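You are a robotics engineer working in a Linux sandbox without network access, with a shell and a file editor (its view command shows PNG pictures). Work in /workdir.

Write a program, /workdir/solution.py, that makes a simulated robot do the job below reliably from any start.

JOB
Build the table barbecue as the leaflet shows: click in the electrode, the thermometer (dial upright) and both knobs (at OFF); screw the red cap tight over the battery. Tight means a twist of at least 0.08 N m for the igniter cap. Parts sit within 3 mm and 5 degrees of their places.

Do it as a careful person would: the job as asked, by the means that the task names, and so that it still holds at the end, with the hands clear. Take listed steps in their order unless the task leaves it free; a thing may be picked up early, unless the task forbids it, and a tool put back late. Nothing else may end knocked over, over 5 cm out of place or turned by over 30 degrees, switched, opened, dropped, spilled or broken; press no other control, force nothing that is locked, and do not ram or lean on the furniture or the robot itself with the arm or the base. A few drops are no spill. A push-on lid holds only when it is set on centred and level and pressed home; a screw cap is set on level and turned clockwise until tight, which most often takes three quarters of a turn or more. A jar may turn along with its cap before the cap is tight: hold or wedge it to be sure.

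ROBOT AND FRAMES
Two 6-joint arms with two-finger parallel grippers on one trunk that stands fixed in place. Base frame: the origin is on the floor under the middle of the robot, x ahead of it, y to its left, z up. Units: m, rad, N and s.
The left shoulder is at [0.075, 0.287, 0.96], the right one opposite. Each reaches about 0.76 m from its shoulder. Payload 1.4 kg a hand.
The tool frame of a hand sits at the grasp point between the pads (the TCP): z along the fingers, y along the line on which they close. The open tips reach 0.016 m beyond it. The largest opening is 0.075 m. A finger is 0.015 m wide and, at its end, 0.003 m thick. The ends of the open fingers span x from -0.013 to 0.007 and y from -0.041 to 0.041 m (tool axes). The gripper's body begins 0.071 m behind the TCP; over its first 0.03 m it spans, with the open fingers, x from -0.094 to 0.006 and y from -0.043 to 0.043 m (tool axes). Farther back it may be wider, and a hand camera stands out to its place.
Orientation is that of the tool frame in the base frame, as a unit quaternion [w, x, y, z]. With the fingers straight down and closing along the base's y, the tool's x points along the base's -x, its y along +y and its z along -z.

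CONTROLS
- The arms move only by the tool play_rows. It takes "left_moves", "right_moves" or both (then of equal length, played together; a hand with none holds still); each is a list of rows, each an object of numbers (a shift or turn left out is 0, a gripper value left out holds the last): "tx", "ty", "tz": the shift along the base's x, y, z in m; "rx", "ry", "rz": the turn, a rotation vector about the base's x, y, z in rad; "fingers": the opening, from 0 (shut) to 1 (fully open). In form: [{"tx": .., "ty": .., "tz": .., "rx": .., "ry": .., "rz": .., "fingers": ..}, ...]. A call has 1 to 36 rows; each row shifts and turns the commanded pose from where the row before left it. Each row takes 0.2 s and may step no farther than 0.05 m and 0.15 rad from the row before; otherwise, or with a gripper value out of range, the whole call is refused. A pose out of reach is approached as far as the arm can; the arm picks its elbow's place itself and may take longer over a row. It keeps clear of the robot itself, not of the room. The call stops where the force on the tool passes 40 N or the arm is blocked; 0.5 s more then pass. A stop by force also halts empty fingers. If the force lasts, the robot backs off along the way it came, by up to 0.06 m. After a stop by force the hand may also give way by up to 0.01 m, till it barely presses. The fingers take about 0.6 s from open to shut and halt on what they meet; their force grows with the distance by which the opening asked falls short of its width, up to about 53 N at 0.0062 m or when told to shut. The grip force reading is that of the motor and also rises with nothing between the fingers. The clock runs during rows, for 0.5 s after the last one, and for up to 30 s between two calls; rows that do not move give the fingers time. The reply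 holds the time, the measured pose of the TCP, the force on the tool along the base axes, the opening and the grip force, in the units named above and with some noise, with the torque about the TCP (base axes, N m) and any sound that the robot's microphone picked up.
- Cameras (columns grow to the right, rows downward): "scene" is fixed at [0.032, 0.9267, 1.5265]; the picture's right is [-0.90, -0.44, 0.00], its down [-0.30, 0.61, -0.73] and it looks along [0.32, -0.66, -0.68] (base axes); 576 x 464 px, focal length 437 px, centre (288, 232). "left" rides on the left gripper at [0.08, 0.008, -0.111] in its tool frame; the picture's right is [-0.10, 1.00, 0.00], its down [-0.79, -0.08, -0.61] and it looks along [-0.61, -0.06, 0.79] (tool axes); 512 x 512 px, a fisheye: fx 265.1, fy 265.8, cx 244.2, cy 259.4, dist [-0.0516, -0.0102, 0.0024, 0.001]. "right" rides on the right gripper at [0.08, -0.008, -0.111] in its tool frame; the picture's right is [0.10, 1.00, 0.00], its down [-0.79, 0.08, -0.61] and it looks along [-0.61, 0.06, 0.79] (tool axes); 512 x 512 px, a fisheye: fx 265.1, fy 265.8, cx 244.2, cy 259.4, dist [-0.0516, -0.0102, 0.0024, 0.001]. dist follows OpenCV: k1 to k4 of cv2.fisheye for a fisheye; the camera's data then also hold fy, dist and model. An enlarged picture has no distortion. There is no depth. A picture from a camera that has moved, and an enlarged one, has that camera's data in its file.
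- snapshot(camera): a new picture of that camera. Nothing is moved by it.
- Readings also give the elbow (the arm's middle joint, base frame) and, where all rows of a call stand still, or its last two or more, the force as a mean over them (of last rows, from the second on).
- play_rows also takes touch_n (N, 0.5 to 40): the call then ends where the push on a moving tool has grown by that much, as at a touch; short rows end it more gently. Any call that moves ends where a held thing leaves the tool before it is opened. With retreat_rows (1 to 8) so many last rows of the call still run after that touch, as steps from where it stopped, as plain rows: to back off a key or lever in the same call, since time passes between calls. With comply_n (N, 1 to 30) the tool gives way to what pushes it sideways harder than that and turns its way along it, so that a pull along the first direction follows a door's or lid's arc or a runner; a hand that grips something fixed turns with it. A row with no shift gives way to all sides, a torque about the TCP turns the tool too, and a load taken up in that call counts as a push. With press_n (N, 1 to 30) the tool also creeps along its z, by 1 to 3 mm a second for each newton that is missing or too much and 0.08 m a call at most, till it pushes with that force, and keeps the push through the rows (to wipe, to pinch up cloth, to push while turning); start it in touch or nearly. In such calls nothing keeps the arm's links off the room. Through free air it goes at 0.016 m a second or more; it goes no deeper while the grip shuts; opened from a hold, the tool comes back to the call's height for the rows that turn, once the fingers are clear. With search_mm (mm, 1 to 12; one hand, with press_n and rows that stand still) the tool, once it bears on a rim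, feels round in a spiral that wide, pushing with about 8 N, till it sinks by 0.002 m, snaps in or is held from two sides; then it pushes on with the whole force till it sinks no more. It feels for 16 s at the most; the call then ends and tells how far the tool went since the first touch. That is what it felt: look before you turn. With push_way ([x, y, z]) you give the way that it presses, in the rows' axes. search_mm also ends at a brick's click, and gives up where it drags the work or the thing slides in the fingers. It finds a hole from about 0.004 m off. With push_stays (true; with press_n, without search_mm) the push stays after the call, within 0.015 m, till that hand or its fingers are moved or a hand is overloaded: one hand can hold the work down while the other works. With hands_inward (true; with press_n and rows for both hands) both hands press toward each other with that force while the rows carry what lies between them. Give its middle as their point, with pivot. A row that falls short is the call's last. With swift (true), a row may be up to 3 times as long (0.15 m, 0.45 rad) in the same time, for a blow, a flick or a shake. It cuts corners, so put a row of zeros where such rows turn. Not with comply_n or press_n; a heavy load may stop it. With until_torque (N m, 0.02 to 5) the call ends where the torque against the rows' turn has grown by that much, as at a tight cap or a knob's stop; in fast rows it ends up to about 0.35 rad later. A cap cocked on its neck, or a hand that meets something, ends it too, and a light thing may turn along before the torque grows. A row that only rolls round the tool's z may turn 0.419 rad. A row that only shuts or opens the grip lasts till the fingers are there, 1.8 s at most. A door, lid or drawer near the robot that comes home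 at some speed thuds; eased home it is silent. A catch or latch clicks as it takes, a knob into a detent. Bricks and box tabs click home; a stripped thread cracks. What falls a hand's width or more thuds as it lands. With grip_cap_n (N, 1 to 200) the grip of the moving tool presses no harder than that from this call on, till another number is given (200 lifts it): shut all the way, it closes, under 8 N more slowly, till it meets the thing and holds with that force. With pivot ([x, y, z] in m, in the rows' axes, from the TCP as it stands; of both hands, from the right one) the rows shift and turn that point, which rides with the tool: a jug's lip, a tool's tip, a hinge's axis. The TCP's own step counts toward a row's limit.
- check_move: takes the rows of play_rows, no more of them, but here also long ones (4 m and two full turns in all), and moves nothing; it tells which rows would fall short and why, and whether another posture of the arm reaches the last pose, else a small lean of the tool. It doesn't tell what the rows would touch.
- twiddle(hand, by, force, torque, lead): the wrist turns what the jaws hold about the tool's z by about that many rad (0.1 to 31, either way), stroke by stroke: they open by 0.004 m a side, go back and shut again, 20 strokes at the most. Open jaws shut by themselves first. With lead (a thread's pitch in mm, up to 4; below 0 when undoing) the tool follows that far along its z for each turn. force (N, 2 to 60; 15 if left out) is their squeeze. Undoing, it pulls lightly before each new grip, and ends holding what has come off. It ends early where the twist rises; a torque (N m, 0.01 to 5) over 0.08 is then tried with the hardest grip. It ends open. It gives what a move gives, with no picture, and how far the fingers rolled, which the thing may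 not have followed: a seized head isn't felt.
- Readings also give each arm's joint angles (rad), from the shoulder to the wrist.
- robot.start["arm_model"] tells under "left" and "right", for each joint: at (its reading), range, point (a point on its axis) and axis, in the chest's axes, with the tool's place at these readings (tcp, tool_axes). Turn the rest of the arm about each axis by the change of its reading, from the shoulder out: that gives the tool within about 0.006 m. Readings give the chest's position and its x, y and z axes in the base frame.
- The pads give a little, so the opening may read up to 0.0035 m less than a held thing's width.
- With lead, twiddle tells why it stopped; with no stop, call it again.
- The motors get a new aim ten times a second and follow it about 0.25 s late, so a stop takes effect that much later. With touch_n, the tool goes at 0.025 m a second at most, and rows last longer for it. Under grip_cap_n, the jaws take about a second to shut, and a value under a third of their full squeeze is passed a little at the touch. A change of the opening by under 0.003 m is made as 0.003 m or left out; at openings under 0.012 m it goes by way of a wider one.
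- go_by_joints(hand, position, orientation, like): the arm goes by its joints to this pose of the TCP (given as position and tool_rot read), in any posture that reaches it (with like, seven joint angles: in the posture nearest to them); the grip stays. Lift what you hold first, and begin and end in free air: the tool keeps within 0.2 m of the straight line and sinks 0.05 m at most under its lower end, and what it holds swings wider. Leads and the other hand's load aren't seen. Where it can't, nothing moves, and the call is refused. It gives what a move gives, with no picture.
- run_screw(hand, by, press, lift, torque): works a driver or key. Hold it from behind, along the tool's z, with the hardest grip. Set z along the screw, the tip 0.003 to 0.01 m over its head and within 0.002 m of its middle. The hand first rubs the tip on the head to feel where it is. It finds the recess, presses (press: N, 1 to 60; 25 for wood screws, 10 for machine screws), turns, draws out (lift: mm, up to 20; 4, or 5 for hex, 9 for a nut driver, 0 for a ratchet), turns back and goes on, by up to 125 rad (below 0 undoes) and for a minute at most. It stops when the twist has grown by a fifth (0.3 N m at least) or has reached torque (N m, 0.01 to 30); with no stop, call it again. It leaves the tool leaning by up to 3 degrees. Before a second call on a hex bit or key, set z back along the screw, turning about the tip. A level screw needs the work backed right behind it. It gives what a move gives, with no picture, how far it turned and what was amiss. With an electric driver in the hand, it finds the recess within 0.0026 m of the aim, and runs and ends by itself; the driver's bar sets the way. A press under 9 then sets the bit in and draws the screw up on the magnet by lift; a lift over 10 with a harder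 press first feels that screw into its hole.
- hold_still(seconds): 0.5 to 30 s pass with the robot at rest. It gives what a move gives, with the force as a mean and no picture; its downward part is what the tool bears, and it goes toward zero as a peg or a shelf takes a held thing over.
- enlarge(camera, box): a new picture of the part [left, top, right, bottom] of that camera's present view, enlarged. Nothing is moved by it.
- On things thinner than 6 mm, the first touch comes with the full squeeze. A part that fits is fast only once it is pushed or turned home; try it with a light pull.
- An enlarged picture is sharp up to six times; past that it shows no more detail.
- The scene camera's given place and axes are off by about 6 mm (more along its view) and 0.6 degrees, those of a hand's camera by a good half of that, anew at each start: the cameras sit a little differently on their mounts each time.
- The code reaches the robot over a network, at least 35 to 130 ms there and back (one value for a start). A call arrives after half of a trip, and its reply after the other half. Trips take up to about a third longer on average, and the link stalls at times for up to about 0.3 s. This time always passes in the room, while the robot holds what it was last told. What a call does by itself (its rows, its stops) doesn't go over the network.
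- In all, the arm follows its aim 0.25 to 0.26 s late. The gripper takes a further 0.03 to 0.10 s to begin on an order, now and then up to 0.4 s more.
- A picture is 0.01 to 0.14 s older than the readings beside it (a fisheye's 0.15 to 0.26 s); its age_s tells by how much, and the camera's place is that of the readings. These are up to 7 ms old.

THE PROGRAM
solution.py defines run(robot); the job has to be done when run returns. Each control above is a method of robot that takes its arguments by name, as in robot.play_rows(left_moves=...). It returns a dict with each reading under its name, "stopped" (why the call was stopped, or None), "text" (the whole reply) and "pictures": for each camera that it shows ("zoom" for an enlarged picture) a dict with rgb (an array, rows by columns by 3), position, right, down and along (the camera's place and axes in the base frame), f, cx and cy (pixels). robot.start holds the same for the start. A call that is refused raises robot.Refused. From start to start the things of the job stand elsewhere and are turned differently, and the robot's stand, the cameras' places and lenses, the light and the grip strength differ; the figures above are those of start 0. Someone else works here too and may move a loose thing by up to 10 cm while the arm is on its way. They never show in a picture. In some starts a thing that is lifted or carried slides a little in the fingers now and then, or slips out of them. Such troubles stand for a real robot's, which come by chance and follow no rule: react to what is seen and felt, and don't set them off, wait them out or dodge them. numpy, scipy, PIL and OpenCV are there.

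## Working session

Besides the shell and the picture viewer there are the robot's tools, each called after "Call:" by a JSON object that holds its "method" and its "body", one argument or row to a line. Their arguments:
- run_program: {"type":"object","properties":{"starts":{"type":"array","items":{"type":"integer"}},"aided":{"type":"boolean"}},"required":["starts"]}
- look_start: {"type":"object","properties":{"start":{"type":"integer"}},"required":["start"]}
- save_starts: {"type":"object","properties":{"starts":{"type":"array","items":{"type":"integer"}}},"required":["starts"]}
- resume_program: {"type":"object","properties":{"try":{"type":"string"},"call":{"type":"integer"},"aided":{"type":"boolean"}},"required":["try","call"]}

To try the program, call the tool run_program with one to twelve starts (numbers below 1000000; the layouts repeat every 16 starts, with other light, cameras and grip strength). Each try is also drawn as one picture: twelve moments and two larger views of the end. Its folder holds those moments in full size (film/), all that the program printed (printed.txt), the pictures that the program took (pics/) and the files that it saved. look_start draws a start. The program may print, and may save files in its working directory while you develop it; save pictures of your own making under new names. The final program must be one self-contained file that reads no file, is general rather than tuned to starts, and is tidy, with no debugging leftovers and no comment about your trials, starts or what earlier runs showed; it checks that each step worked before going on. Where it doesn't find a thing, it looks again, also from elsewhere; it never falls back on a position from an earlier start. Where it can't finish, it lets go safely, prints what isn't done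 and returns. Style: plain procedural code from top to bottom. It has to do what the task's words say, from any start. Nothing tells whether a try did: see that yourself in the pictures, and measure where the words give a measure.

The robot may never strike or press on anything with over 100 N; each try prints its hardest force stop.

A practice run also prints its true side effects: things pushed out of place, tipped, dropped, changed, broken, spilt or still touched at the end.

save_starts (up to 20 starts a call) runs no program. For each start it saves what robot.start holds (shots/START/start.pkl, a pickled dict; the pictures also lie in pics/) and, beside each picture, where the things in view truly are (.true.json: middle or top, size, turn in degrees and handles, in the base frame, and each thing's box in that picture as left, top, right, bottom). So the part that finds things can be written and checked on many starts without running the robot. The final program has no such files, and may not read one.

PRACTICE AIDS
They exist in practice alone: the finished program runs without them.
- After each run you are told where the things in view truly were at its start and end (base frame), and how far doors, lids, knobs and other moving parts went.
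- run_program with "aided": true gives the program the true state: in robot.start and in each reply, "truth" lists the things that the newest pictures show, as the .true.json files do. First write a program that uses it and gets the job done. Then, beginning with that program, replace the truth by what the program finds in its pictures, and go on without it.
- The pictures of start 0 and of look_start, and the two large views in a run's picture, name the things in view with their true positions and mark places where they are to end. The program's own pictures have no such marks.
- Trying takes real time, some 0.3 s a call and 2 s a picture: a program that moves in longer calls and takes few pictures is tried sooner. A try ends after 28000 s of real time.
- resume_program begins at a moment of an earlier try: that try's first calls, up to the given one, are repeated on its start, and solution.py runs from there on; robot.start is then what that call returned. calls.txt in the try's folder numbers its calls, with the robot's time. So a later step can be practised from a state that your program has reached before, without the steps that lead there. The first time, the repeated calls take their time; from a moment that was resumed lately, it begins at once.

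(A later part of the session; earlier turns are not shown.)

```bash
cd /workdir && cat src/a_base.py src/b_mesh.py src/e_arm.py
```

```text
"""Builds the table barbecue with two soft arms, guided by the hand cameras."""
import functools
import itertools

import cv2
import numpy as np
from scipy.spatial import ConvexHull, cKDTree
from scipy.spatial.transform import Rotation

cv2.setNumThreads(1)
MM = 0.001
DEG = np.pi / 180
UP = np.array([0.0, 0.0, 1.0])

# ---------------------------------------------------------------- poses


def rot_x(a):
    c, s = np.cos(a), np.sin(a)
    return np.array([[1, 0, 0], [0, c, -s], [0, s, c]])


def rot_y(a):
    c, s = np.cos(a), np.sin(a)
    return np.array([[c, 0, s], [0, 1, 0], [-s, 0, c]])


def rot_z(a):
    c, s = np.cos(a), np.sin(a)
    return np.array([[c, -s, 0], [s, c, 0], [0, 0, 1]])


def rot(vector):
    return cv2.Rodrigues(np.asarray(vector, float))[0]


def rotvec(R):
    return Rotation.from_matrix(R).as_rotvec()


def pose(R=np.eye(3), p=(0, 0, 0)):
    T = np.eye(4)
    T[:3, :3] = R
    T[:3, 3] = p
    return T


def shift(x, y, z):
    return pose(p=(x, y, z))


def spin(a):
    return pose(rot_z(a))


def raised(T, height):
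    return shift(0, 0, height) @ T


def inverse(T):
    return np.linalg.inv(T)


def carry(T, points):
    """Points moved by a pose, or by each of a stack of poses."""
    moved = np.atleast_2d(points) @ np.swapaxes(T[..., :3, :3], -1, -2) + T[..., None, :3, 3]
    return moved if np.ndim(points) > 1 else moved[..., 0, :]


def nudge(T, step):
    """T shifted by step[:3] and turned by step[3:] about its origin, both in the outer axes."""
    return pose(rot(step[3:]) @ T[:3, :3], T[:3, 3] + step[:3])


def step_to(A, B):
    """The step for which nudge(A, step) is B."""
    return np.r_[B[:3, 3] - A[:3, 3], rotvec(B[:3, :3] @ A[:3, :3].T)]


def skew(v):
    return np.array([[0, -v[2], v[1]], [v[2], 0, -v[0]], [-v[1], v[0], 0]])


def norm(v):
    return np.linalg.norm(v, axis=-1)


def unit(v):
    return v / (norm(v)[..., None] + 1e-12)


def wrap(a):
    return (a + np.pi) % (2 * np.pi) - np.pi


def yaw_of(T):
    return np.arctan2(T[1, 0] - T[0, 1], T[0, 0] + T[1, 1])


def tilt_of(T):
    return np.arccos(np.clip(T[..., 2, 2], -1, 1))


def pointing(yaw, pitch=0.0):
    """The tool's axes with the fingers down and the camera at the back of this heading, tipped ahead by pitch."""
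    return rot_z(yaw) @ rot_y(-pitch) @ np.diag([-1.0, 1.0, -1.0])


# ---------------------------------------------------------------- meshes (given in mm)

PAINTS = {"table": (140, 142, 140), "green": (62, 104, 76), "grey": (125, 130, 135), "steel": (135, 133, 128),
          "brass": (150, 115, 35), "black": (35, 36, 38), "iron": (50, 50, 52), "shade": (8, 8, 8),
          "white": (215, 215, 205),
          "red": (165, 45, 42), "blue": (30, 60, 125), "brown": (95, 82, 64), "wood": (110, 78, 60),
          "beech": (185, 140, 85), "hand": (58, 60, 64), "lime": (70, 150, 80), "paper": (215, 215, 205)}
PAINT_NUMBER = {name: i for i, name in enumerate(PAINTS)}


def tones(rgb):
    """Lightness and two tints on a log scale, so that steps do not depend on exposure or colour cast."""
    v = np.log(np.asarray(rgb, np.float32) + 14)
    r, g, b = v[..., 0], v[..., 1], v[..., 2]
    return np.stack([(r + g + b) / 3, 2 * (r - g), 2 * (b - (r + g) / 2)], -1)


PAINT_TONES = tones(list(PAINTS.values()))


def loft(rings, paint, closed=False):
    """Skin over anticlockwise outlines; paint names one colour, or one for each band."""
    rings = np.asarray(rings, float)
    count, k = rings.shape[:2]
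    bands = count if closed else count - 1
    paints = [paint] * bands if isinstance(paint, str) else paint
    faces = [(i * k + j, i * k + (j + 1) % k, (i + 1) % count * k + (j + 1) % k, (i + 1) % count * k + j)
             for i in range(bands) for j in range(k)]
    colours = [paints[i] for i in range(bands) for _ in range(k)]
    if not closed:
        for j in range((k - 1) // 2):
            quad = (j, j + 1, k - 2 - j, k - 1 - j)
            faces += [quad[::-1], tuple((count - 1) * k + q for q in quad)]
            colours += [paints[0], paints[-1]]
    return rings.reshape(-1, 3), np.array(faces), [PAINT_NUMBER[c] for c in colours]


def lathe(profile, paint, x=0, y=0, closed=False, sides=24):
    a = np.arange(sides) * 2 * np.pi / sides
    return loft([np.c_[x + r * np.cos(a), y + r * np.sin(a), np.full(sides, z)] for r, z in profile], paint, closed)


def outline(hx, hy, z, radius=0, x=0, y=0):
    """A rectangle with these half sizes, with round corners if it has a radius."""
    turns = np.linspace(0, np.pi / 2, 5) if radius else [0]
    return [(x + sx * (hx - radius) + radius * np.cos(a + k * np.pi / 2),
             y + sy * (hy - radius) + radius * np.sin(a + k * np.pi / 2), z)
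            for k, (sx, sy) in enumerate([(1, 1), (-1, 1), (-1, -1), (1, -1)]) for a in turns]


def block(x, y, hx, hy, z0, z1, paint):
    return loft([outline(hx, hy, z0, 0, x, y), outline(hx, hy, z1, 0, x, y)], paint)


def prism(section, y0, y1, paint):
    """An anticlockwise (x, z) section drawn out along y."""
    return loft([[(x, y, z) for x, z in section] for y in (y1, y0)], paint)


def turned(piece, R, offset=(0, 0, 0)):
    return piece[0] @ R.T + offset, piece[1], piece[2]


def solid(pieces):
    """One mesh in metres, with its edges; an edge is marked where the surface folds or changes colour."""
    starts = np.cumsum([0] + [len(p[0]) for p in pieces])
    points = np.vstack([p[0] for p in pieces]) * MM
    faces = np.vstack([p[1] + s for p, s in zip(pieces, starts)])
    paint = np.concatenate([p[2] for p in pieces])
    corners = points[faces]
    normals = unit(np.cross(corners[:, 2] - corners[:, 0], corners[:, 3] - corners[:, 1]))
    sides = {}
    for f, quad in enumerate(faces.tolist()):
        for a, b in zip(quad, quad[1:] + quad[:1]):
            if a != b:
                sides.setdefault((min(a, b), max(a, b)), []).append(f)
    edges = np.array([(a, b, f[0], f[-1]) for (a, b), f in sides.items()])
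    f, g = edges[:, 2], edges[:, 3]
    marked = ((normals[f] * normals[g]).sum(1) < 0.85) | (paint[f] != paint[g])
    return dict(points=points, faces=faces, paint=paint, normals=normals, edges=edges, marked=marked)


def shell(pieces, spacing=8):
    """Convex pieces for keeping clear: the planes of each, and dots along their edges."""
    planes = [np.unique(ConvexHull(points * MM).equations.round(5), axis=0) for points, _, _ in pieces]
    dots = [np.linspace(points[a], points[b], 2 + int(norm(points[a] - points[b]) / spacing))
            for points, faces, _ in pieces for quad in faces for a, b in zip(quad, np.roll(quad, 1)) if a < b]
    dots = np.vstack(dots) * MM
    kept = np.unique(np.rint(dots / (0.3 * spacing * MM)), axis=0, return_index=True)[1]
    return dict(planes=np.vstack(planes).astype(np.float32), starts=np.cumsum([0] + [len(p) for p in planes[:-1]]),
                dots=dots[kept], low=dots.min(0), high=dots.max(0))


def clearance(points, bodies, enough=0.03):
    """The least distance, up to enough, of each set of points (..., n, 3) from bodies given as (shell, pose)."""
    flat = points.reshape(-1, 3).astype(np.float32)
    least = np.full(len(flat), enough, np.float32)
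    for body, T in bodies:
        corners = carry(T, np.stack(np.meshgrid(*zip(body["low"], body["high"])), -1).reshape(-1, 3))
        near, back = np.arange(len(flat)), inverse(T).astype(np.float32)
        for k in (2, 1, 0):
            column = flat[near, k]
            near = near[(column < corners[:, k].max() + enough) & (column > corners[:, k].min() - enough)]
        for first in range(0, len(near), 4000):
            some = near[first:first + 4000]
            heights = body["planes"][:, :3] @ carry(back, flat[some]).T + body["planes"][:, 3:]
            least[some] = np.minimum(least[some], np.maximum.reduceat(heights, body["starts"]).min(0))
    return least.reshape(points.shape[:-1]).min(-1)


# ---------------------------------------------------------------- the arms

HANDS = ("left", "right")
FRICTION = np.array([0.11, 0.27, 0.08, 0.5, 0.42, 0.45]) * DEG
ARMS = {hand: dict(errors=np.zeros(18), heading=np.zeros(6), flank=np.zeros(6), lag=np.zeros(6), friction=FRICTION)
        for hand in HANDS}
ZEROS, SAG, SLOP, FOOT = slice(0, 6), slice(6, 9), slice(9, 15), slice(15, 18)
SIDE = {"left": -1.0, "right": 1.0}
JOINT_LOW = np.array([-2.583, -1.536, 0.035, -1.536, 0.035, -2.059])
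JOINT_HIGH = np.array([3.019, 2.059, 3.054, 1.536, 3.107, 2.059])
SHOULDER, UPPER_ARM, FOREARM, WRIST = 0.02, 0.264, np.array([-0.06, 0, 0.245]), 0.074
WRIST_TO_TCP = np.array([0.044, 0, 0.1663])
FOREARM_OUTLINE = [(-112, 35), (-112, 18), (-75, -8), (-40, -35), (0, -40), (-25, 90), (-30, 180), (-22, 245), (-60, 282),
                   (-102, 262), (-104, 215), (-92, 175), (-92, 110), (-100, 60), (-112, 35)]
FOREARM_DOTS = MM * np.array([(x, y, z) for a, b in itertools.pairwise(np.array(FOREARM_OUTLINE))
                              for x, z in np.linspace(a, b, 1 + int(norm(a - b) / 22), False) for y in (-35, 0, 35)])
MOTOR_DOTS = np.vstack([(-x, 0, WRIST) + 0.033 * unit(np.array(list(itertools.product((-1, 0, 1), repeat=3)), float))[::2]
                        for x in (0.03, 0.055)])


def other(hand):
    return HANDS[hand == "left"]


def arm_base(hand):
    return np.array([0.06, -0.3 * SIDE[hand], 0.96]) + ARMS[hand]["errors"][FOOT]


def arm_chain(hand, q):
    """A point on each joint's axis, the axes and the tool's pose."""
    s = SIDE[hand]
    R1 = rot_z(s * q[0])
    R4 = R1 @ rot_y(q[1] + q[2] + q[3])
    R5 = R4 @ rot_x(s * q[4])
    R = R5 @ rot_y(q[5]) @ [[1, 0, 0], [0, 0, s], [0, -s, 0]]
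    points = np.cumsum([arm_base(hand), R1[:, 0] * SHOULDER, (R1 @ rot_y(q[1]))[:, 2] * UPPER_ARM,
                        R1 @ rot_y(q[1] + q[2]) @ FOREARM, R4[:, 2] * WRIST, np.zeros(3)], 0)
    axes = np.array([s * UP, R1[:, 1], R1[:, 1], R1[:, 1], s * R4[:, 0], R5[:, 1]])
    return points, axes, pose(R, points[5] + R @ WRIST_TO_TCP)


def forward(hand, q):
    return arm_chain(hand, q)[2]


def joint_motion(hand, q, point):
    """The step of a point of the tool (in the base frame) for a turn of each joint."""
    points, axes, _ = arm_chain(hand, q)
    return np.vstack([np.cross(axes, point - points).T, axes.T])


def joints_for(hand, T):
    """Joint angles (elbow up) for one tool pose or a stack of them; NaN where the arm is too short."""
    s = SIDE[hand]
    R = T[..., :3, :3]
    w = T[..., :3, 3] - R @ WRIST_TO_TCP - arm_base(hand)
    swing = np.arctan2(w[..., 1], w[..., 0])
    c, n = np.cos(swing)[..., None], np.sin(swing)[..., None]
    outward, sideways = c * R[..., 0, :] + n * R[..., 1, :], c * R[..., 1, :] - n * R[..., 0, :]
    q5 = np.arccos(np.clip(s * sideways[..., 2], -1, 1))
    q6 = np.arctan2(s * sideways[..., 0], sideways[..., 1])
    pitch = np.arctan2(outward[..., 2], R[..., 2, 2]) % (2 * np.pi)
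    r = np.hypot(w[..., 0], w[..., 1]) - SHOULDER - WRIST * np.sin(pitch)
    u = w[..., 2] - WRIST * np.cos(pitch)
    fore = norm(FOREARM)
    cosine = (r * r + u * u - UPPER_ARM ** 2 - fore ** 2) / (2 * UPPER_ARM * fore)
    bend = np.arccos(np.where(abs(cosine) < 1, cosine, np.nan))
    q2 = np.arctan2(r, u) - np.arctan2(fore * np.sin(bend), UPPER_ARM + fore * np.cos(bend))
    q3 = bend + np.arctan2(-FOREARM[0], FOREARM[2])
    return np.stack([s * swing, q2, q3, pitch - q2 - q3, q5, q6], -1)


def forearm_points(hand, q):
    """Dots on the beak of the elbow, on the forearm and on the wrist's motor, for one posture or a stack of them."""
    swing, slopes = SIDE[hand] * q[..., :1], np.cumsum(q[..., 1:4], -1)[..., None]
    out, up, dots = SHOULDER + UPPER_ARM * np.sin(slopes[..., 0, :]), UPPER_ARM * np.cos(slopes[..., 0, :]), []
    for k, link in ((1, FOREARM_DOTS), (2, MOTOR_DOTS)):
        (x, y, z), sine, cosine = link.T, np.sin(slopes[..., k, :]), np.cos(slopes[..., k, :])
        far, high = out + x * cosine + z * sine, up + z * cosine - x * sine
        dots.append(np.stack([far * np.cos(swing) - y * np.sin(swing), far * np.sin(swing) + y * np.cos(swing), high], -1))
        out, up = out + FOREARM[0] * cosine + FOREARM[2] * sine, up + FOREARM[2] * cosine - FOREARM[0] * sine
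    return arm_base(hand) + np.concatenate(dots, -2)


def joint_room(q):
    """How far (rad) a posture is from the nearest joint stop and from a straight elbow."""
    room = np.minimum(np.minimum(q - JOINT_LOW, JOINT_HIGH - q).min(-1), (q[..., 2] - 0.5) / 2)
    return np.where(np.isnan(room), -1, room)
```

```bash
cd /workdir && cat src/j_plan.py src/i_gone.py
```

```text
# ---------------------------------------------------------------- choosing hands and grips

NEVER = 1e3
REGRIP = 2.0
CHANCE = np.random.default_rng(0)


def seating(places, gate, home, twist, press=0, drop=0, rolls=(), narrows=()):
    """Where a part goes in its host's frame (mm); the height over that at which it is lined up and the height under
    which it has found its way in; how exactly it has to be turned; the force that clicks it home; how far it falls when
    it is let go, and by how much it may be rolled then; the heights of narrow places on its way down."""
    return dict(seats=[shift(*np.array(place) * MM) for place in places], gate=gate * MM, home=home * MM,
                twist=twist * DEG, press=press, drop=drop * MM, rolls=np.array(rolls) * DEG, narrows=np.array(narrows) * MM)


SEATS = {
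    "electrode": seating([(-52, 0, 39.3)], 13.5, 5.5, 3, press=20),
    "cup": seating([(0, 1.1, 29.5)], 12, 4, 0.7),
    "burner": seating([(80, 0, 41), (-80, 0, 41)], 14, 4, 0.5, rolls=(-10, -7, 7, 10), narrows=[36]),
    "tent": seating([(0, 0, 72), (80, 0, 72), (-80, 0, 72)], 29, 4, 0.5, rolls=(-10, -7, 7, 10)),
    "grate": seating([(-63, 0, 97.5), (63, 0, 97.5)], 24, 4, 0.4),
    "knob": seating([(-80, -122, 95.5), (80, -122, 95.5)], 18.5, 7, 0.8, press=20),
    "battery": seating([(0, -122, 60)], 38.5, 22, 3, drop=5),
    "cap": seating([(0, -122, 95)], 21, 8, 3),
    "hood": seating([(0, 0, 108)], 15, 4, 0.5),
    "thermometer": seating([(0, -38, 45)], 28, 20, 1, press=20),
}


def rule_of(name):
    return SEATS[NODES[name]["kind"]]


def host_of(name):
    return "hood" if name == "thermometer" else "firebox"


def alike(facts, T):
    """The poses in which a thing has the same shape as in T; a round thing on its side keeps its y axis level."""
    if facts["turns"] == ROUND and abs(T[2, 2]) < 0.9:
        level = np.arctan2(T[2, 1], T[2, 0])
        return np.array([T @ spin(level), T @ spin(level + np.pi)])
    return np.array([T @ spin(2 * np.pi * k / facts["turns"]) for k in range(facts["turns"])])


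def standing(name):
    """A thing's pose, raised if it is believed to reach into the table."""
    return raised(where(name), max(table_height() - carry(where(name), kind_of(name)["shell"]["dots"])[:, 2].min(), 0))


def lift_at(T):
    """How far a thing at this pose is raised straight up before it travels."""
    x, y, z = carry(inverse(where("firebox")), T[:3, 3])
    if abs(x) > 0.13 or abs(y) > 0.085:
        return 0.03
    return max(0.13 + 0.03 * (tilt_of(T) > 0.2) - z, 0.035 * (z > 0.12), 0.02)


def reach_costs(tools, lift):
    """For each hand, what it costs to hold its tool at each of these poses and lifted from it."""
    costs = []
    for hand in HANDS:
        low, high = joints_for(hand, tools), joints_for(hand, raised(tools, lift))
        room = np.minimum(arm_room(hand, low), arm_room(hand, high))
        cost = np.where(room > 0.05 - 0.03 * RIG["daring"], (np.maximum(0.25 - room, 0) / 0.14) ** 2, NEVER)
        fine = cost < NEVER
        if fine.any():
            dots = forearm_points(hand, high[fine])
            cost[fine] += crowding(clearance(dots, room_bodies(), 0.05) - 0.012, 0.03)
            cost[fine] += 3 * (clearance(dots[:, :3] + 0.1 * UP, room_bodies()) < 0.005)
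            cost[fine] += crowding(off_leaflet(hand, low[fine]) + 4 * MM, 0.02)
        costs.append(cost)
    return np.array(costs)


def crowding(room, plenty):
    return np.where(room > (0.6 - 2 * RIG["daring"]) * MM, 3 * (np.maximum(plenty - room, 0) / plenty) ** 2, NEVER)


def hand_crowding(tools, gap, bodies, spare=MM):
    """What it costs to have the hand at these poses, or a little over them, among these bodies; all but the fingertips
    keep this much room to spare."""
    dots = hand_at(gap)["shell"]["dots"]
    steps = np.array([tools, raised(tools, 0.012)])
    tips = dots[:, 2] > -0.03
    return (crowding(clearance(carry(steps, dots[tips]), bodies, 4 * MM).min(0), 4 * MM)
            + crowding(clearance(carry(steps, dots[~tips]), bodies, 9 * MM + spare).min(0) - spare, 9 * MM))


def hold_costs(ways, widths, poses, bodies=None):
    """What it costs each hand to hold a thing in each way at each pose; without bodies, only the table is minded."""
    tools, floor = poses[None] @ ways[:, None], min(table_height(), poses[0, 2, 3])
    costs = np.zeros((2,) + tools.shape[:2])
    spare = MM + 2.5 * MM * (1 - RIG["daring"]) * (poses[0, 2, 3] < table_height() + 0.025)
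    for width in np.unique(widths):
        same = widths == width
        hull = hand_at(width + 7 * MM)["hull"]
        heights = tools[same][..., 2, :3] @ hull.T + tools[same][..., 2, 3:] - floor
        costs[:, same] = np.where(heights.min(-1) > (0.5 - 3 * RIG["daring"]) * MM,
                                  crowding(heights[..., hull[:, 2] < -0.03].min(-1) - MM, 9 * MM), NEVER)
        worth = same[:, None] & (costs[0] < NEVER)
        costs[:, worth] += reach_costs(tools[worth], lift_at(poses[0]))
        worth &= costs.min(0) < NEVER
        if bodies is not None and worth.any():
            costs[:, worth] += hand_crowding(tools[worth], width + 7 * MM, bodies, spare)
    return costs


def resting(name):
    """The attitudes in which a thing is set down on the table, at every heading, each with its price."""
    facts = kind_of(name)
    return [(spin(yaw) @ rest, 0.0) for rest in facts["rests"] if rest[2, 2] > -0.9
            for yaw in np.arange(0, 360 / facts["turns"] if rest[2, 2] > 0.9 else 360, 15) * DEG]


def releases(name, way, width):
    """The attitudes in which a thing that is held in this way can be let go just over the table, the best first; the
    price counts how far it has to tip and to fall before it rests."""
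    facts = kind_of(name)
    leans = np.radians(list(itertools.product(range(-90, 91, 10), range(-60, 61, 10))))
    tools = np.array([pose(rot_x(roll) @ pointing(0, pitch)) for pitch, roll in leans])
    poses = tools @ inverse(way)
    dots = carry(poses, facts["shell"]["dots"])
    lowest = dots[..., 2].min(1)
    floor = np.minimum(lowest, carry(tools, hand_at(width + 0.02)["hull"])[..., 2].min(1) - 4 * MM)
    tip = np.min([abs(tilt_of(poses) - tilt_of(rest)) for rest in facts["rests"] if rest[2, 2] > -0.9], 0)
    prices = 4 * tip ** 2 + 150 * (lowest - floor) + 0.5 * norm(leans) ** 2
    return [(shift(*-dots[k].mean(0)[:2], -floor[k]) @ poses[k], prices[k]) for k in prices.argsort()]


def spare_spots(name, attitudes, most=6, apart=0.045):
    """Free poses where a thing can be set down in these attitudes, as (host, pose in it, price). The ends of a long
    thing may overhang the table's edge; places where something has gone astray are shunned."""
    grid = np.array([(x, y, 0) for x in np.arange(0.24, 0.56, 0.025) for y in np.arange(-0.22, 0.6, 0.025)])
    grid = grid[within_table(grid) > 0.01]
    prices = (norm(grid - ((0.4, 0.5, 0) if name == "hood" else (0.36, 0, 0))) / 0.25) ** 2
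    for thing, point in LOSSES:
        prices += 2 * (norm((grid - point)[:, :2]) < (0.05 if thing in things() else 0.14))
    bodies, spots, dots = obstacles(name), [], kind_of(name)["shell"]["dots"][::3]
    footprint = dots * np.where(np.ptp(dots, axis=0) > 0.08, 0.7, 1)
    for attitude, extra in attitudes:
        poses = np.array([shift(*point) @ attitude for point in grid])
        plenty, weight = (0.07, 5) if extra else (0.04, 2)
        edge = within_table(carry(where("table") @ poses, dots if extra else footprint)).min(1)
        room = np.minimum(clearance(carry(where("table") @ poses, dots), bodies, plenty), edge if extra else 2 * edge - 0.01)
        price = prices + extra + weight * (1 - room / plenty) ** 2 + NEVER * (room < 0.01)
        for _ in range(most):
            best = price.argmin()
            if price[best] < NEVER:
                spots.append(("table", poses[best], price[best]))
            price = np.where(norm(grid - grid[best]) < apart, NEVER, price)
    if name == "electrode":
        spots += [("firebox", shift(x * MM, -0.13, 0.095), 0.0) for x in (-108, -45, 45, 108)]
    return spots


def seat_stop(name, seat, ways, widths, bodies):
    """The poses in which a part can be let go at its seat, and what it costs to hold it there in each way."""
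    facts, rule, host = kind_of(name), rule_of(name), host_of(name)
    poses = alike(facts, raised(seat, rule["drop"]))
    costs = hold_costs(ways, widths, where(host) @ poses, bodies)
    for roll in rule["rolls"] if costs.min() > 2 * REGRIP else ():
        rolled = alike(facts, raised(seat @ pose(rot_y(roll)), facts["shell"]["high"][0] * abs(roll)))
        poses = np.vstack([poses, rolled])
        costs = np.dstack([costs, hold_costs(ways, widths, where(host) @ rolled, bodies) + (roll / 0.1) ** 2])
    if name == "cap":
        costs[:, tilt_of(ways) < np.pi - 4 * DEG] = NEVER
    if name == "thermometer":
        slant = np.arccos(unit(carry(ways, ARMS["left"]["mount"][:3, 3]) - 0.036 * UP)[:, 2])
        costs += np.minimum((np.maximum(slant - 66 * DEG, 0) / (4 * DEG)) ** 2, 20)[:, None]
    return dict(host=host, poses=poses, costs=costs, price=0.0, exact=True)


def present_way(name):
    """The way in which a thing is held, drawn back a little: it may drop that far when it is let go."""
    return inverse(NODES[name]["T"])[None] @ shift(0, 0, -3 * MM)


def plan_move(name, seat):
    """Chooses the hand, the way to hold the thing and where to take it: to its seat, or to a spot for a new grip."""
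    facts, held, bodies = kind_of(name), holder_of(name), obstacles(name)
    ways, points, widths, own = facts["tools"], facts["points"], facts["widths"], facts["costs"] + facts["shunned"]
    if held:
        node = NODES[name]
        ways, points = np.vstack([ways, present_way(name)]), np.vstack([points, node["point"]])
        widths, own = np.r_[widths, node["width"]], np.c_[own, [NEVER, NEVER]]
        starts, first = standing(name)[None], np.full((2, len(ways), 1), NEVER)
        first[HANDS.index(held), -1] = 0
    else:
        starts = alike(facts, standing(name))
        first = hold_costs(ways, widths, starts, bodies) + own[..., None]
    stops = [seat_stop(name, seat, ways, widths, bodies)]

    def best_way():
        """The cheapest chain of grips: its cost, its first hand and way, and its stops."""
        at = np.array([stop["costs"].min(2).ravel() for stop in stops])
        onward = np.r_[0, np.full(len(stops) - 1, NEVER)]
        for _ in range(2 * (len(stops) > 1)):
            leaving = at + own.ravel() + (at + onward[:, None]).min(0)
            onward[1:] = leaving.min(1)[1:] + [stop["price"] + REGRIP for stop in stops[1:]]
        total = at + onward[:, None] + first.min(2).ravel()
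        stop, grip = np.unravel_index(total.argmin(), total.shape)
        chain = [stop]
        while chain[-1] and len(chain) < 3:
            chain.append((at + onward[:, None])[:, leaving[chain[-1]].argmin()].argmin())
        return total.min(), divmod(grip, len(ways)), [stops[k] for k in chain]

    cost, (side, way), chain = best_way()
    if cost > REGRIP + 1 and first.min() < NEVER and stops[0]["costs"].min() < NEVER:
        for host, T, price in spare_spots(name, resting(name)):
            poses = alike(facts, T)
            stops.append(dict(host=host, poses=poses, costs=hold_costs(ways, widths, where(host) @ poses), price=price,
                              exact=False))
        for _ in range(80):
            cost, (side, way), chain = best_way()
            if cost >= NEVER or all(stop["exact"] for stop in chain):
                break
            for stop in chain:
                if not stop["exact"]:
                    stop.update(exact=True, costs=hold_costs(ways, widths, where(stop["host"]) @ stop["poses"], bodies))
    turns, seated = inverse(standing(name)) @ starts, chain[0] is stops[0]
    ends = chain[0]["poses"][None] @ inverse(turns)[:, None]
    pairs = first[side, way][:, None] + chain[0]["costs"][side, way]
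    if seated and name == "thermometer":
        pairs += 2 * np.arccos(np.clip(ends[..., 0, 0], -1, 1)) ** 0.5
    start, end = np.unravel_index(pairs.argmin(), pairs.shape)
    return dict(hand=HANDS[side], tool=turns[start] @ ways[way], point=carry(turns[start], points[way]), width=widths[way],
                way=way, cost=cost, cramped=first.min(), host=chain[0]["host"], pose=ends[start, end], seated=seated)


def plan_rest(name):
    """The host and the pose in it of the handiest free spot for a held thing; the one that it came from may do.

    Where the grip does not allow it to be set down squarely, it is to be let go askew."""
    node, side = NODES[name], HANDS.index(holder_of(name))
    way, width = present_way(name), np.array([node["width"]])
    turns = [spin(a) for a in np.linspace(0, 2 * np.pi, kind_of(name)["turns"], False)]
    for squarely in (True, False):
        if squarely:
            spots = [(host, T @ turn, price) for host, T, price in spare_spots(name, resting(name), 40, 0.02) for turn in turns]
            spots += node["origin"]
        else:
            spots = spare_spots(name, [(spin(yaw) @ T, price + 1) for T, price in releases(name, way[0], node["width"])[:20]
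                                       for yaw in np.arange(0, 360, 30) * DEG], 8)
        poses = np.array([where(host) @ T for host, T, _ in spots] + [np.eye(4)])
        prices = np.array([price for _, _, price in spots] + [NEVER])
        some = np.argsort(hold_costs(way, width, poses)[side, 0] + prices)[:400]
        costs = hold_costs(way, width, poses[some], obstacles(name))[side, 0] + prices[some]
        if costs.min() < NEVER:
            return spots[some[costs.argmin()]][:2]
    raise Trouble("there is no place to set it down")


def plan_fetch(name):
    """A pinch on a thing that lies askew, from which it can be let go as nearly upright as may be."""
    R, ways = where(name)[:3, :3], []
    across = [UP] if abs(R[2, 2]) < 0.97 else [rot_z(a)[0] for a in np.arange(0, 180, 30) * DEG]
    for points, axis, width, overlap in PINCHES.get(NODES[name]["kind"], ()):
        for jaws in unit(np.cross(R[:, 2], across)) if axis is None else [R[:, axis]]:
            if abs(jaws[2]) > 0.8:
                continue
            up = unit(UP - jaws[2] * jaws)
            frame = pose(R.T @ np.c_[np.cross(jaws, up), jaws, up])
            ways += [(shift(*np.array(point) * MM) @ frame @ tool, np.array(point) * MM, gap, cost) for point, extra in points
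                     for tool, _, gap, cost in grips([((0, 0, 0), extra)], ALONG, range(-40, 61, 10), overlap, width)]
    if not ways:
        return dict(cost=NEVER)
    tools, points, widths, own = map(np.array, zip(*ways))
    costs = hold_costs(tools, widths, standing(name)[None], obstacles(name))[..., 0] + own + 0.7 * CHANCE.random(len(own))
    for way in np.flatnonzero(costs.min(0) < NEVER):
        costs[:, way] += releases(name, tools[way], widths[way])[0][1]
    side, way = np.unravel_index(costs.argmin(), costs.shape)
    return dict(hand=HANDS[side], tool=tools[way], point=points[way], width=widths[way], cost=costs.min())


def slides(name, bodies):
    """Shifts over the table for a thing, each after the cost of taking it from there, the best first."""
    facts, T, found = kind_of(name), where(name), []
    dots = carry(T, facts["shell"]["dots"])
    tight = min(clearance(dots, bodies) - MM, 4 * MM)
    for heading in yaw_of(T) + np.radians(range(0, 360, 45 if is_round(NODES[name]["kind"]) else 90)):
        for far in (0.015, 0.025, 0.04, 0.06, 0.085, 0.11):
            move = far * rot_z(heading)[:, 0]
            if clearance(dots + move, bodies) < tight or within_table(dots + move).min() < 0:
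                break
            costs = hold_costs(facts["tools"], facts["widths"], alike(facts, shift(*move) @ T), bodies) + facts["costs"][:, None]
            found.append((20 * far + min(costs.min(), 30 - 200 * clearance(dots + move, bodies, 0.05)), move))
    return sorted(found, key=lambda slide: slide[0])


def finger_spots(name, way):
    """Where the shut fingertips can be set to slide a thing this way: behind it, or pressed on it."""
    middle = middle_of(name) * (1, 1, 0) + table_height() * UP
    reach = ((carry(where(name), kind_of(name)["shell"]["dots"]) - middle) @ way).max()
    spots = [(middle - (reach + back) * way + 4 * MM * UP, False) for back in (7 * MM, 12 * MM, 18 * MM)]
    if NODES[name]["kind"] == "tent" and reach < 0.04:
        spots.append((middle - 4 * MM * way + 20 * MM * UP, True))
    return spots + [(middle + (reach - 0.017) * way + 3 * MM * UP, True)] * (name == "cup")


def plan_push(name):
    """How the shut fingers can slide a thing to where it is easier to take; they come and go along their own length."""
    bodies, best, hand, pushes = obstacles(name), dict(cost=NEVER), hand_at(0.0), kind_of(name)["pushes"]
    turns = np.array([pose(rot_z(yaw) @ rot_x(roll) @ pointing(0, pitch)) for yaw, roll, pitch in np.radians(list(
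        itertools.product(range(0, 360, 30), (0, -22, 22, -45, 45), (-25, 0, 25, 45))))])
    lowest = hand["hull"][(turns[:, 2, :3] @ hand["hull"].T).argmin(1)]
    turns = np.array([T @ shift(*-tip) for T, tip in zip(turns, lowest) if tip[2] > 0])
    for after, move in slides(name, bodies)[:12]:
        for spot, pressed in finger_spots(name, unit(move)) if after < best["cost"] else ():
            starts = shift(*spot) @ turns
            slack = clearance(carry(starts, hand["shell"]["dots"]), [(kind_of(name)["shell"], where(name))], 0.02)
            ends = np.array([shift(*move + max(gap, 0) * unit(move)) @ T for T, gap in zip(starts, slack)])
            stations = np.array([starts @ shift(0, 0, -0.04), starts, (starts + ends) / 2, ends, ends @ shift(0, 0, -0.04)])
            costs = reach_costs(stations[[0, 1, 3, 4]], 0).max(1) + 2 * (np.pi - tilt_of(starts)) ** 2
            costs += (20 * RIG["daring"] + 6 * pushes) * CHANCE.random(costs.shape)
            worth = (costs.min(0) < NEVER) & (pressed | (slack > 3 * MM))
            if worth.any():
                costs[:, worth] += crowding(clearance(carry(stations[:, worth], hand["shell"]["dots"]), bodies).min(0) - MM, 9 * MM)
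                side, k = np.unravel_index(np.where(worth, costs, NEVER).argmin(), costs.shape)
                if costs[side, k] < NEVER and after + 0.2 * costs[side, k] + pressed < best["cost"]:
                    best = dict(cost=after + 0.2 * costs[side, k] + pressed, hand=HANDS[side], pressed=pressed, move=move,
                                tools=inverse(where(name)) @ stations[[1, 3], k])
    return best


# ---------------------------------------------------------------- finding what has fallen or was moved

ASIDES = np.array([(0, 0, 0), (0, 0.09, 0), (0, -0.09, 0), (-0.08, 0, 0), (0.05, 0.05, 0)])
BETWEEN_VIEWS = doubt(1, 1, 0.4, 0.4)
TIPPED = {"cup": (90, 180), "burner": (97, -97), "tent": (153.6,), "knob": (100, 180), "cap": (90, 180)}


def fallen_guesses(name, lens, area):
    """Likely poses of a thing that lies any way up over these points of the table, on it or on top of other things."""
    kind_name, news, places = name.split()[0], unexplained(lens), []
    bodies = [(kind_of(thing)["shell"], where(thing)) for thing in things()]
    for height in (0, 0.03, 0.065, 0.1, 0.16):
        borne = clearance(area[:, None] + (height - 0.01) * UP, bodies, 1) < size_of(kind_name) / 3
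        level = (area + height * UP)[borne | (height == 0)]
        if len(level):
            places += likely_poses(kind_name, lens, level, np.arange(0, 360, 10) * DEG, news)
    return [T for _, group in sorted(places, key=lambda place: -place[0])[:4] for T in group]


def sharpest(name, T, view):
    """Of the pictures from one place, the last that shows the whole thing, or else the first."""
    points = carry(T, kind_of(name)["mesh"]["points"])
    return next((lens for lens in view[::-1] if in_picture(lens, project(lens, carry(inverse(lens["outlook"][0]), points))).all()),
                view[0])


def resting_like(name, T):
    """The poses at rest on the table, right way up or not, of a thing that is seen about this pose."""
    facts, kind_name, poses = kind_of(name), NODES[name]["kind"], []
    length = np.cross(UP, T[:3, 2]) if is_round(kind_name) else T[:3, 1]
    for tilt in [tilt_of(rest) for rest in facts["rests"]] + list(np.radians(TIPPED.get(kind_name, ()))):
        for half in (0, np.pi)[:1 + (kind_name in ("burner", "hood") or abs(np.sin(tilt)) > 0.1)]:
            S = spin(np.arctan2(-length[0], length[1]) + half) @ pose(rot_y(tilt))
            place = carry(inverse(where("table")), middle_of(name, T)) - middle_of(name, S)
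            poses.append(where("table") @ shift(*place[:2], -carry(S, facts["mesh"]["points"])[:, 2].min()) @ S)
    return poses


def weigh_fallen(name, T, views, at_rest=False):
    """Fits a thing to pictures from several places in turn; its rank also counts how many edges it explains, and that
    it lies askew only where something props it."""
    ray = np.r_[0.06 * (middle_of(name, T) - views[0][0]["outlook"][0][:3, 3]), 0, 0, 0]
    spread = doubt(4, 0.7, 0.5, 5) if at_rest else doubt(2 + 12 * size_of(NODES[name]["kind"]), 2, 9, 5)
    spread = np.c_[lever(T[:3, 3] - middle_of(name, T)) @ spread, ray * (not at_rest)]
    cov, floor, readings = spread @ spread.T, BETWEEN_VIEWS @ BETWEEN_VIEWS.T, []
    for view in views * 2:
        result = sight(name, sharpest(name, T, view), T, root_of(cov + floor), 2, 0.62)
        if result["count"] > 20:
            gain = cov @ np.linalg.solve(np.eye(6) + result["info"] @ floor, result["info"])
            T, cov = result["T"], np.linalg.solve(np.eye(6) + gain, cov) * 1.5
    for view in views:
        lens = sharpest(name, T, view)
        result = sight(name, lens, T, BETWEEN_VIEWS, 1)
        colour, _, shown = colour_match(name, lens, result["T"])
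        merit = result["score"] + 0.4 * colour + shape_bonus(name, lens, result)
        readings.append((merit, np.log(1 + result["count"] / 100), shown + 1e-3))
    merits, edges, shown = np.array(readings).T
    dots = carry(T, np.vstack([kind_of(name)["mesh"]["points"], kind_of(name)["shell"]["dots"]]))
    prop = clearance(dots, [(kind_of(thing)["shell"], where(thing)) for thing in things() if thing != name], 0.1)
    gap = min(prop, dots[:, 2].min() - table_height())
    merit = np.average(merits, weights=shown) - 10 * max(-gap - 0.004, gap - 0.015, 0) - max(0.5 - shown.mean(), 0)
    merit -= 0.1 * (not at_rest and prop > 0.01)
    return dict(T=T, merit=merit, rank=merit + 0.3 * edges.mean() + (0.1 if at_rest else 0.03 * (prop < 4 * MM)))


def enter_fallen(name, T):
    """Enters a thing at the pose found, or at rest on the table if it is all but there."""
    T, facts = inverse(where("table")) @ T, kind_of(name)
    low = carry(T, facts["mesh"]["points"])[:, 2].min()
    rest = min(facts["rests"], key=lambda rest: abs(tilt_of(rest) - tilt_of(T)))
    if low < 5 * MM and abs(tilt_of(rest) - tilt_of(T)) < np.interp(size_of(NODES[name]["kind"]), (0.04, 0.15), (0.15, 0.05)):
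        FALLEN.discard(name)
        R = rot(unit(np.cross(UP, T[:3, 2])) * (tilt_of(rest) - tilt_of(T))) @ T[:3, :3]
        set_node(name, "table", pose(R, (T[0, 3], T[1, 3], rest[2, 3])), doubt(2, 0.3, 0.1, 3), wander=WANDERS.get(name, ON_TABLE))
    else:
        FALLEN.add(name)
        set_node(name, "table", raised(T, max(-low, 0)), doubt(1.5, 1.5, 3, 3), wander=ASKEW)


def find_fallen(name, point):
    """Looks for a thing that may lie any way up near this point, and settles its pose by pictures from three places."""
    kind_name, hand, views, pool = name.split()[0], HANDS[int(point[1] < -0.03)], [], []
    area = table_points()[norm(table_points() - point) < 0.17]
    for aside in ASIDES:
        if len(views) == 3 or len(views) == 2 and not pool:
            break
        try:
            travel(hand, view_of(hand, point + aside, distances=(0.26, 0.22, 0.3, 0.34)))
        except Trouble:
            continue
        lens = look_about(hand)
        note_table_tone(lens, table_points())
        guesses, view = fallen_guesses(name, lens, area), [dict(lens, outlook=outlook(name, lens))]
        set_node(name, "table", np.eye(4), ASKEW, kind=kind_name, seat=None)
        results = sorted((weigh_fallen(name, T, [view]) for T in guesses), key=lambda result: -result["rank"])
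        pool += [(result, view) for result in results[:6] if result["merit"] > 0.42]
        if pool:
            point = middle_of(name, max((result for result, _ in pool), key=lambda result: result["rank"])["T"])
            ball = point + (0.5 * size_of(kind_name) + 0.012) * np.vstack([np.eye(3), -np.eye(3)])
            view.append(dict(picture(hand, ball), outlook=view[0]["outlook"]))
        views.append(view)
        forget(name)
    if pool and len(views) > 1:
        NODES[name]["kind"] = kind_name
        best = max((weigh_fallen(name, result["T"], sorted(views, key=lambda view: view is not own)) for result, own in pool),
                   key=lambda result: result["rank"])
        best = max([best] + [weigh_fallen(name, T, views, True) for T in resting_like(name, best["T"])],
                   key=lambda result: result["rank"])
        REPORT_FALLEN(name, best, views, pool)
        enter_fallen(name, best["T"]) if best["merit"] > (0.7 if kind_name == "tent" else 0.62) else forget(name)


def search(wanted):
    """Looks for what has gone from its place: about that place first, then, if it is wanted now, all over the table."""
    RIG["surveyed"] = False
    for name in sorted(LOST, key=lambda name: name not in FALLEN):
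        point = LOST[name]
        for turn, nearer in ((0, 0), (0.6, 0.05), (-0.6, -0.05)) * (name not in FALLEN):
            if name in missing():
                scan_from(HANDS[int(point[1] < -0.03)], point - (nearer, 0, 0), turn)
        if name in missing() and name.split()[0] in SEATS:
            find_fallen(name, point)
        del LOST[name]
    survey((0.2,), wanted)
    for _, x, y, _ in VIEWS:
        for name in set(missing()) & set(wanted) - {"firebox"}:
            find_fallen(name, carry(where("stand"), np.array([x, y, 0.03])))
    survey((-0.3, 0.7), wanted)
    RIG["surveyed"] = True
```

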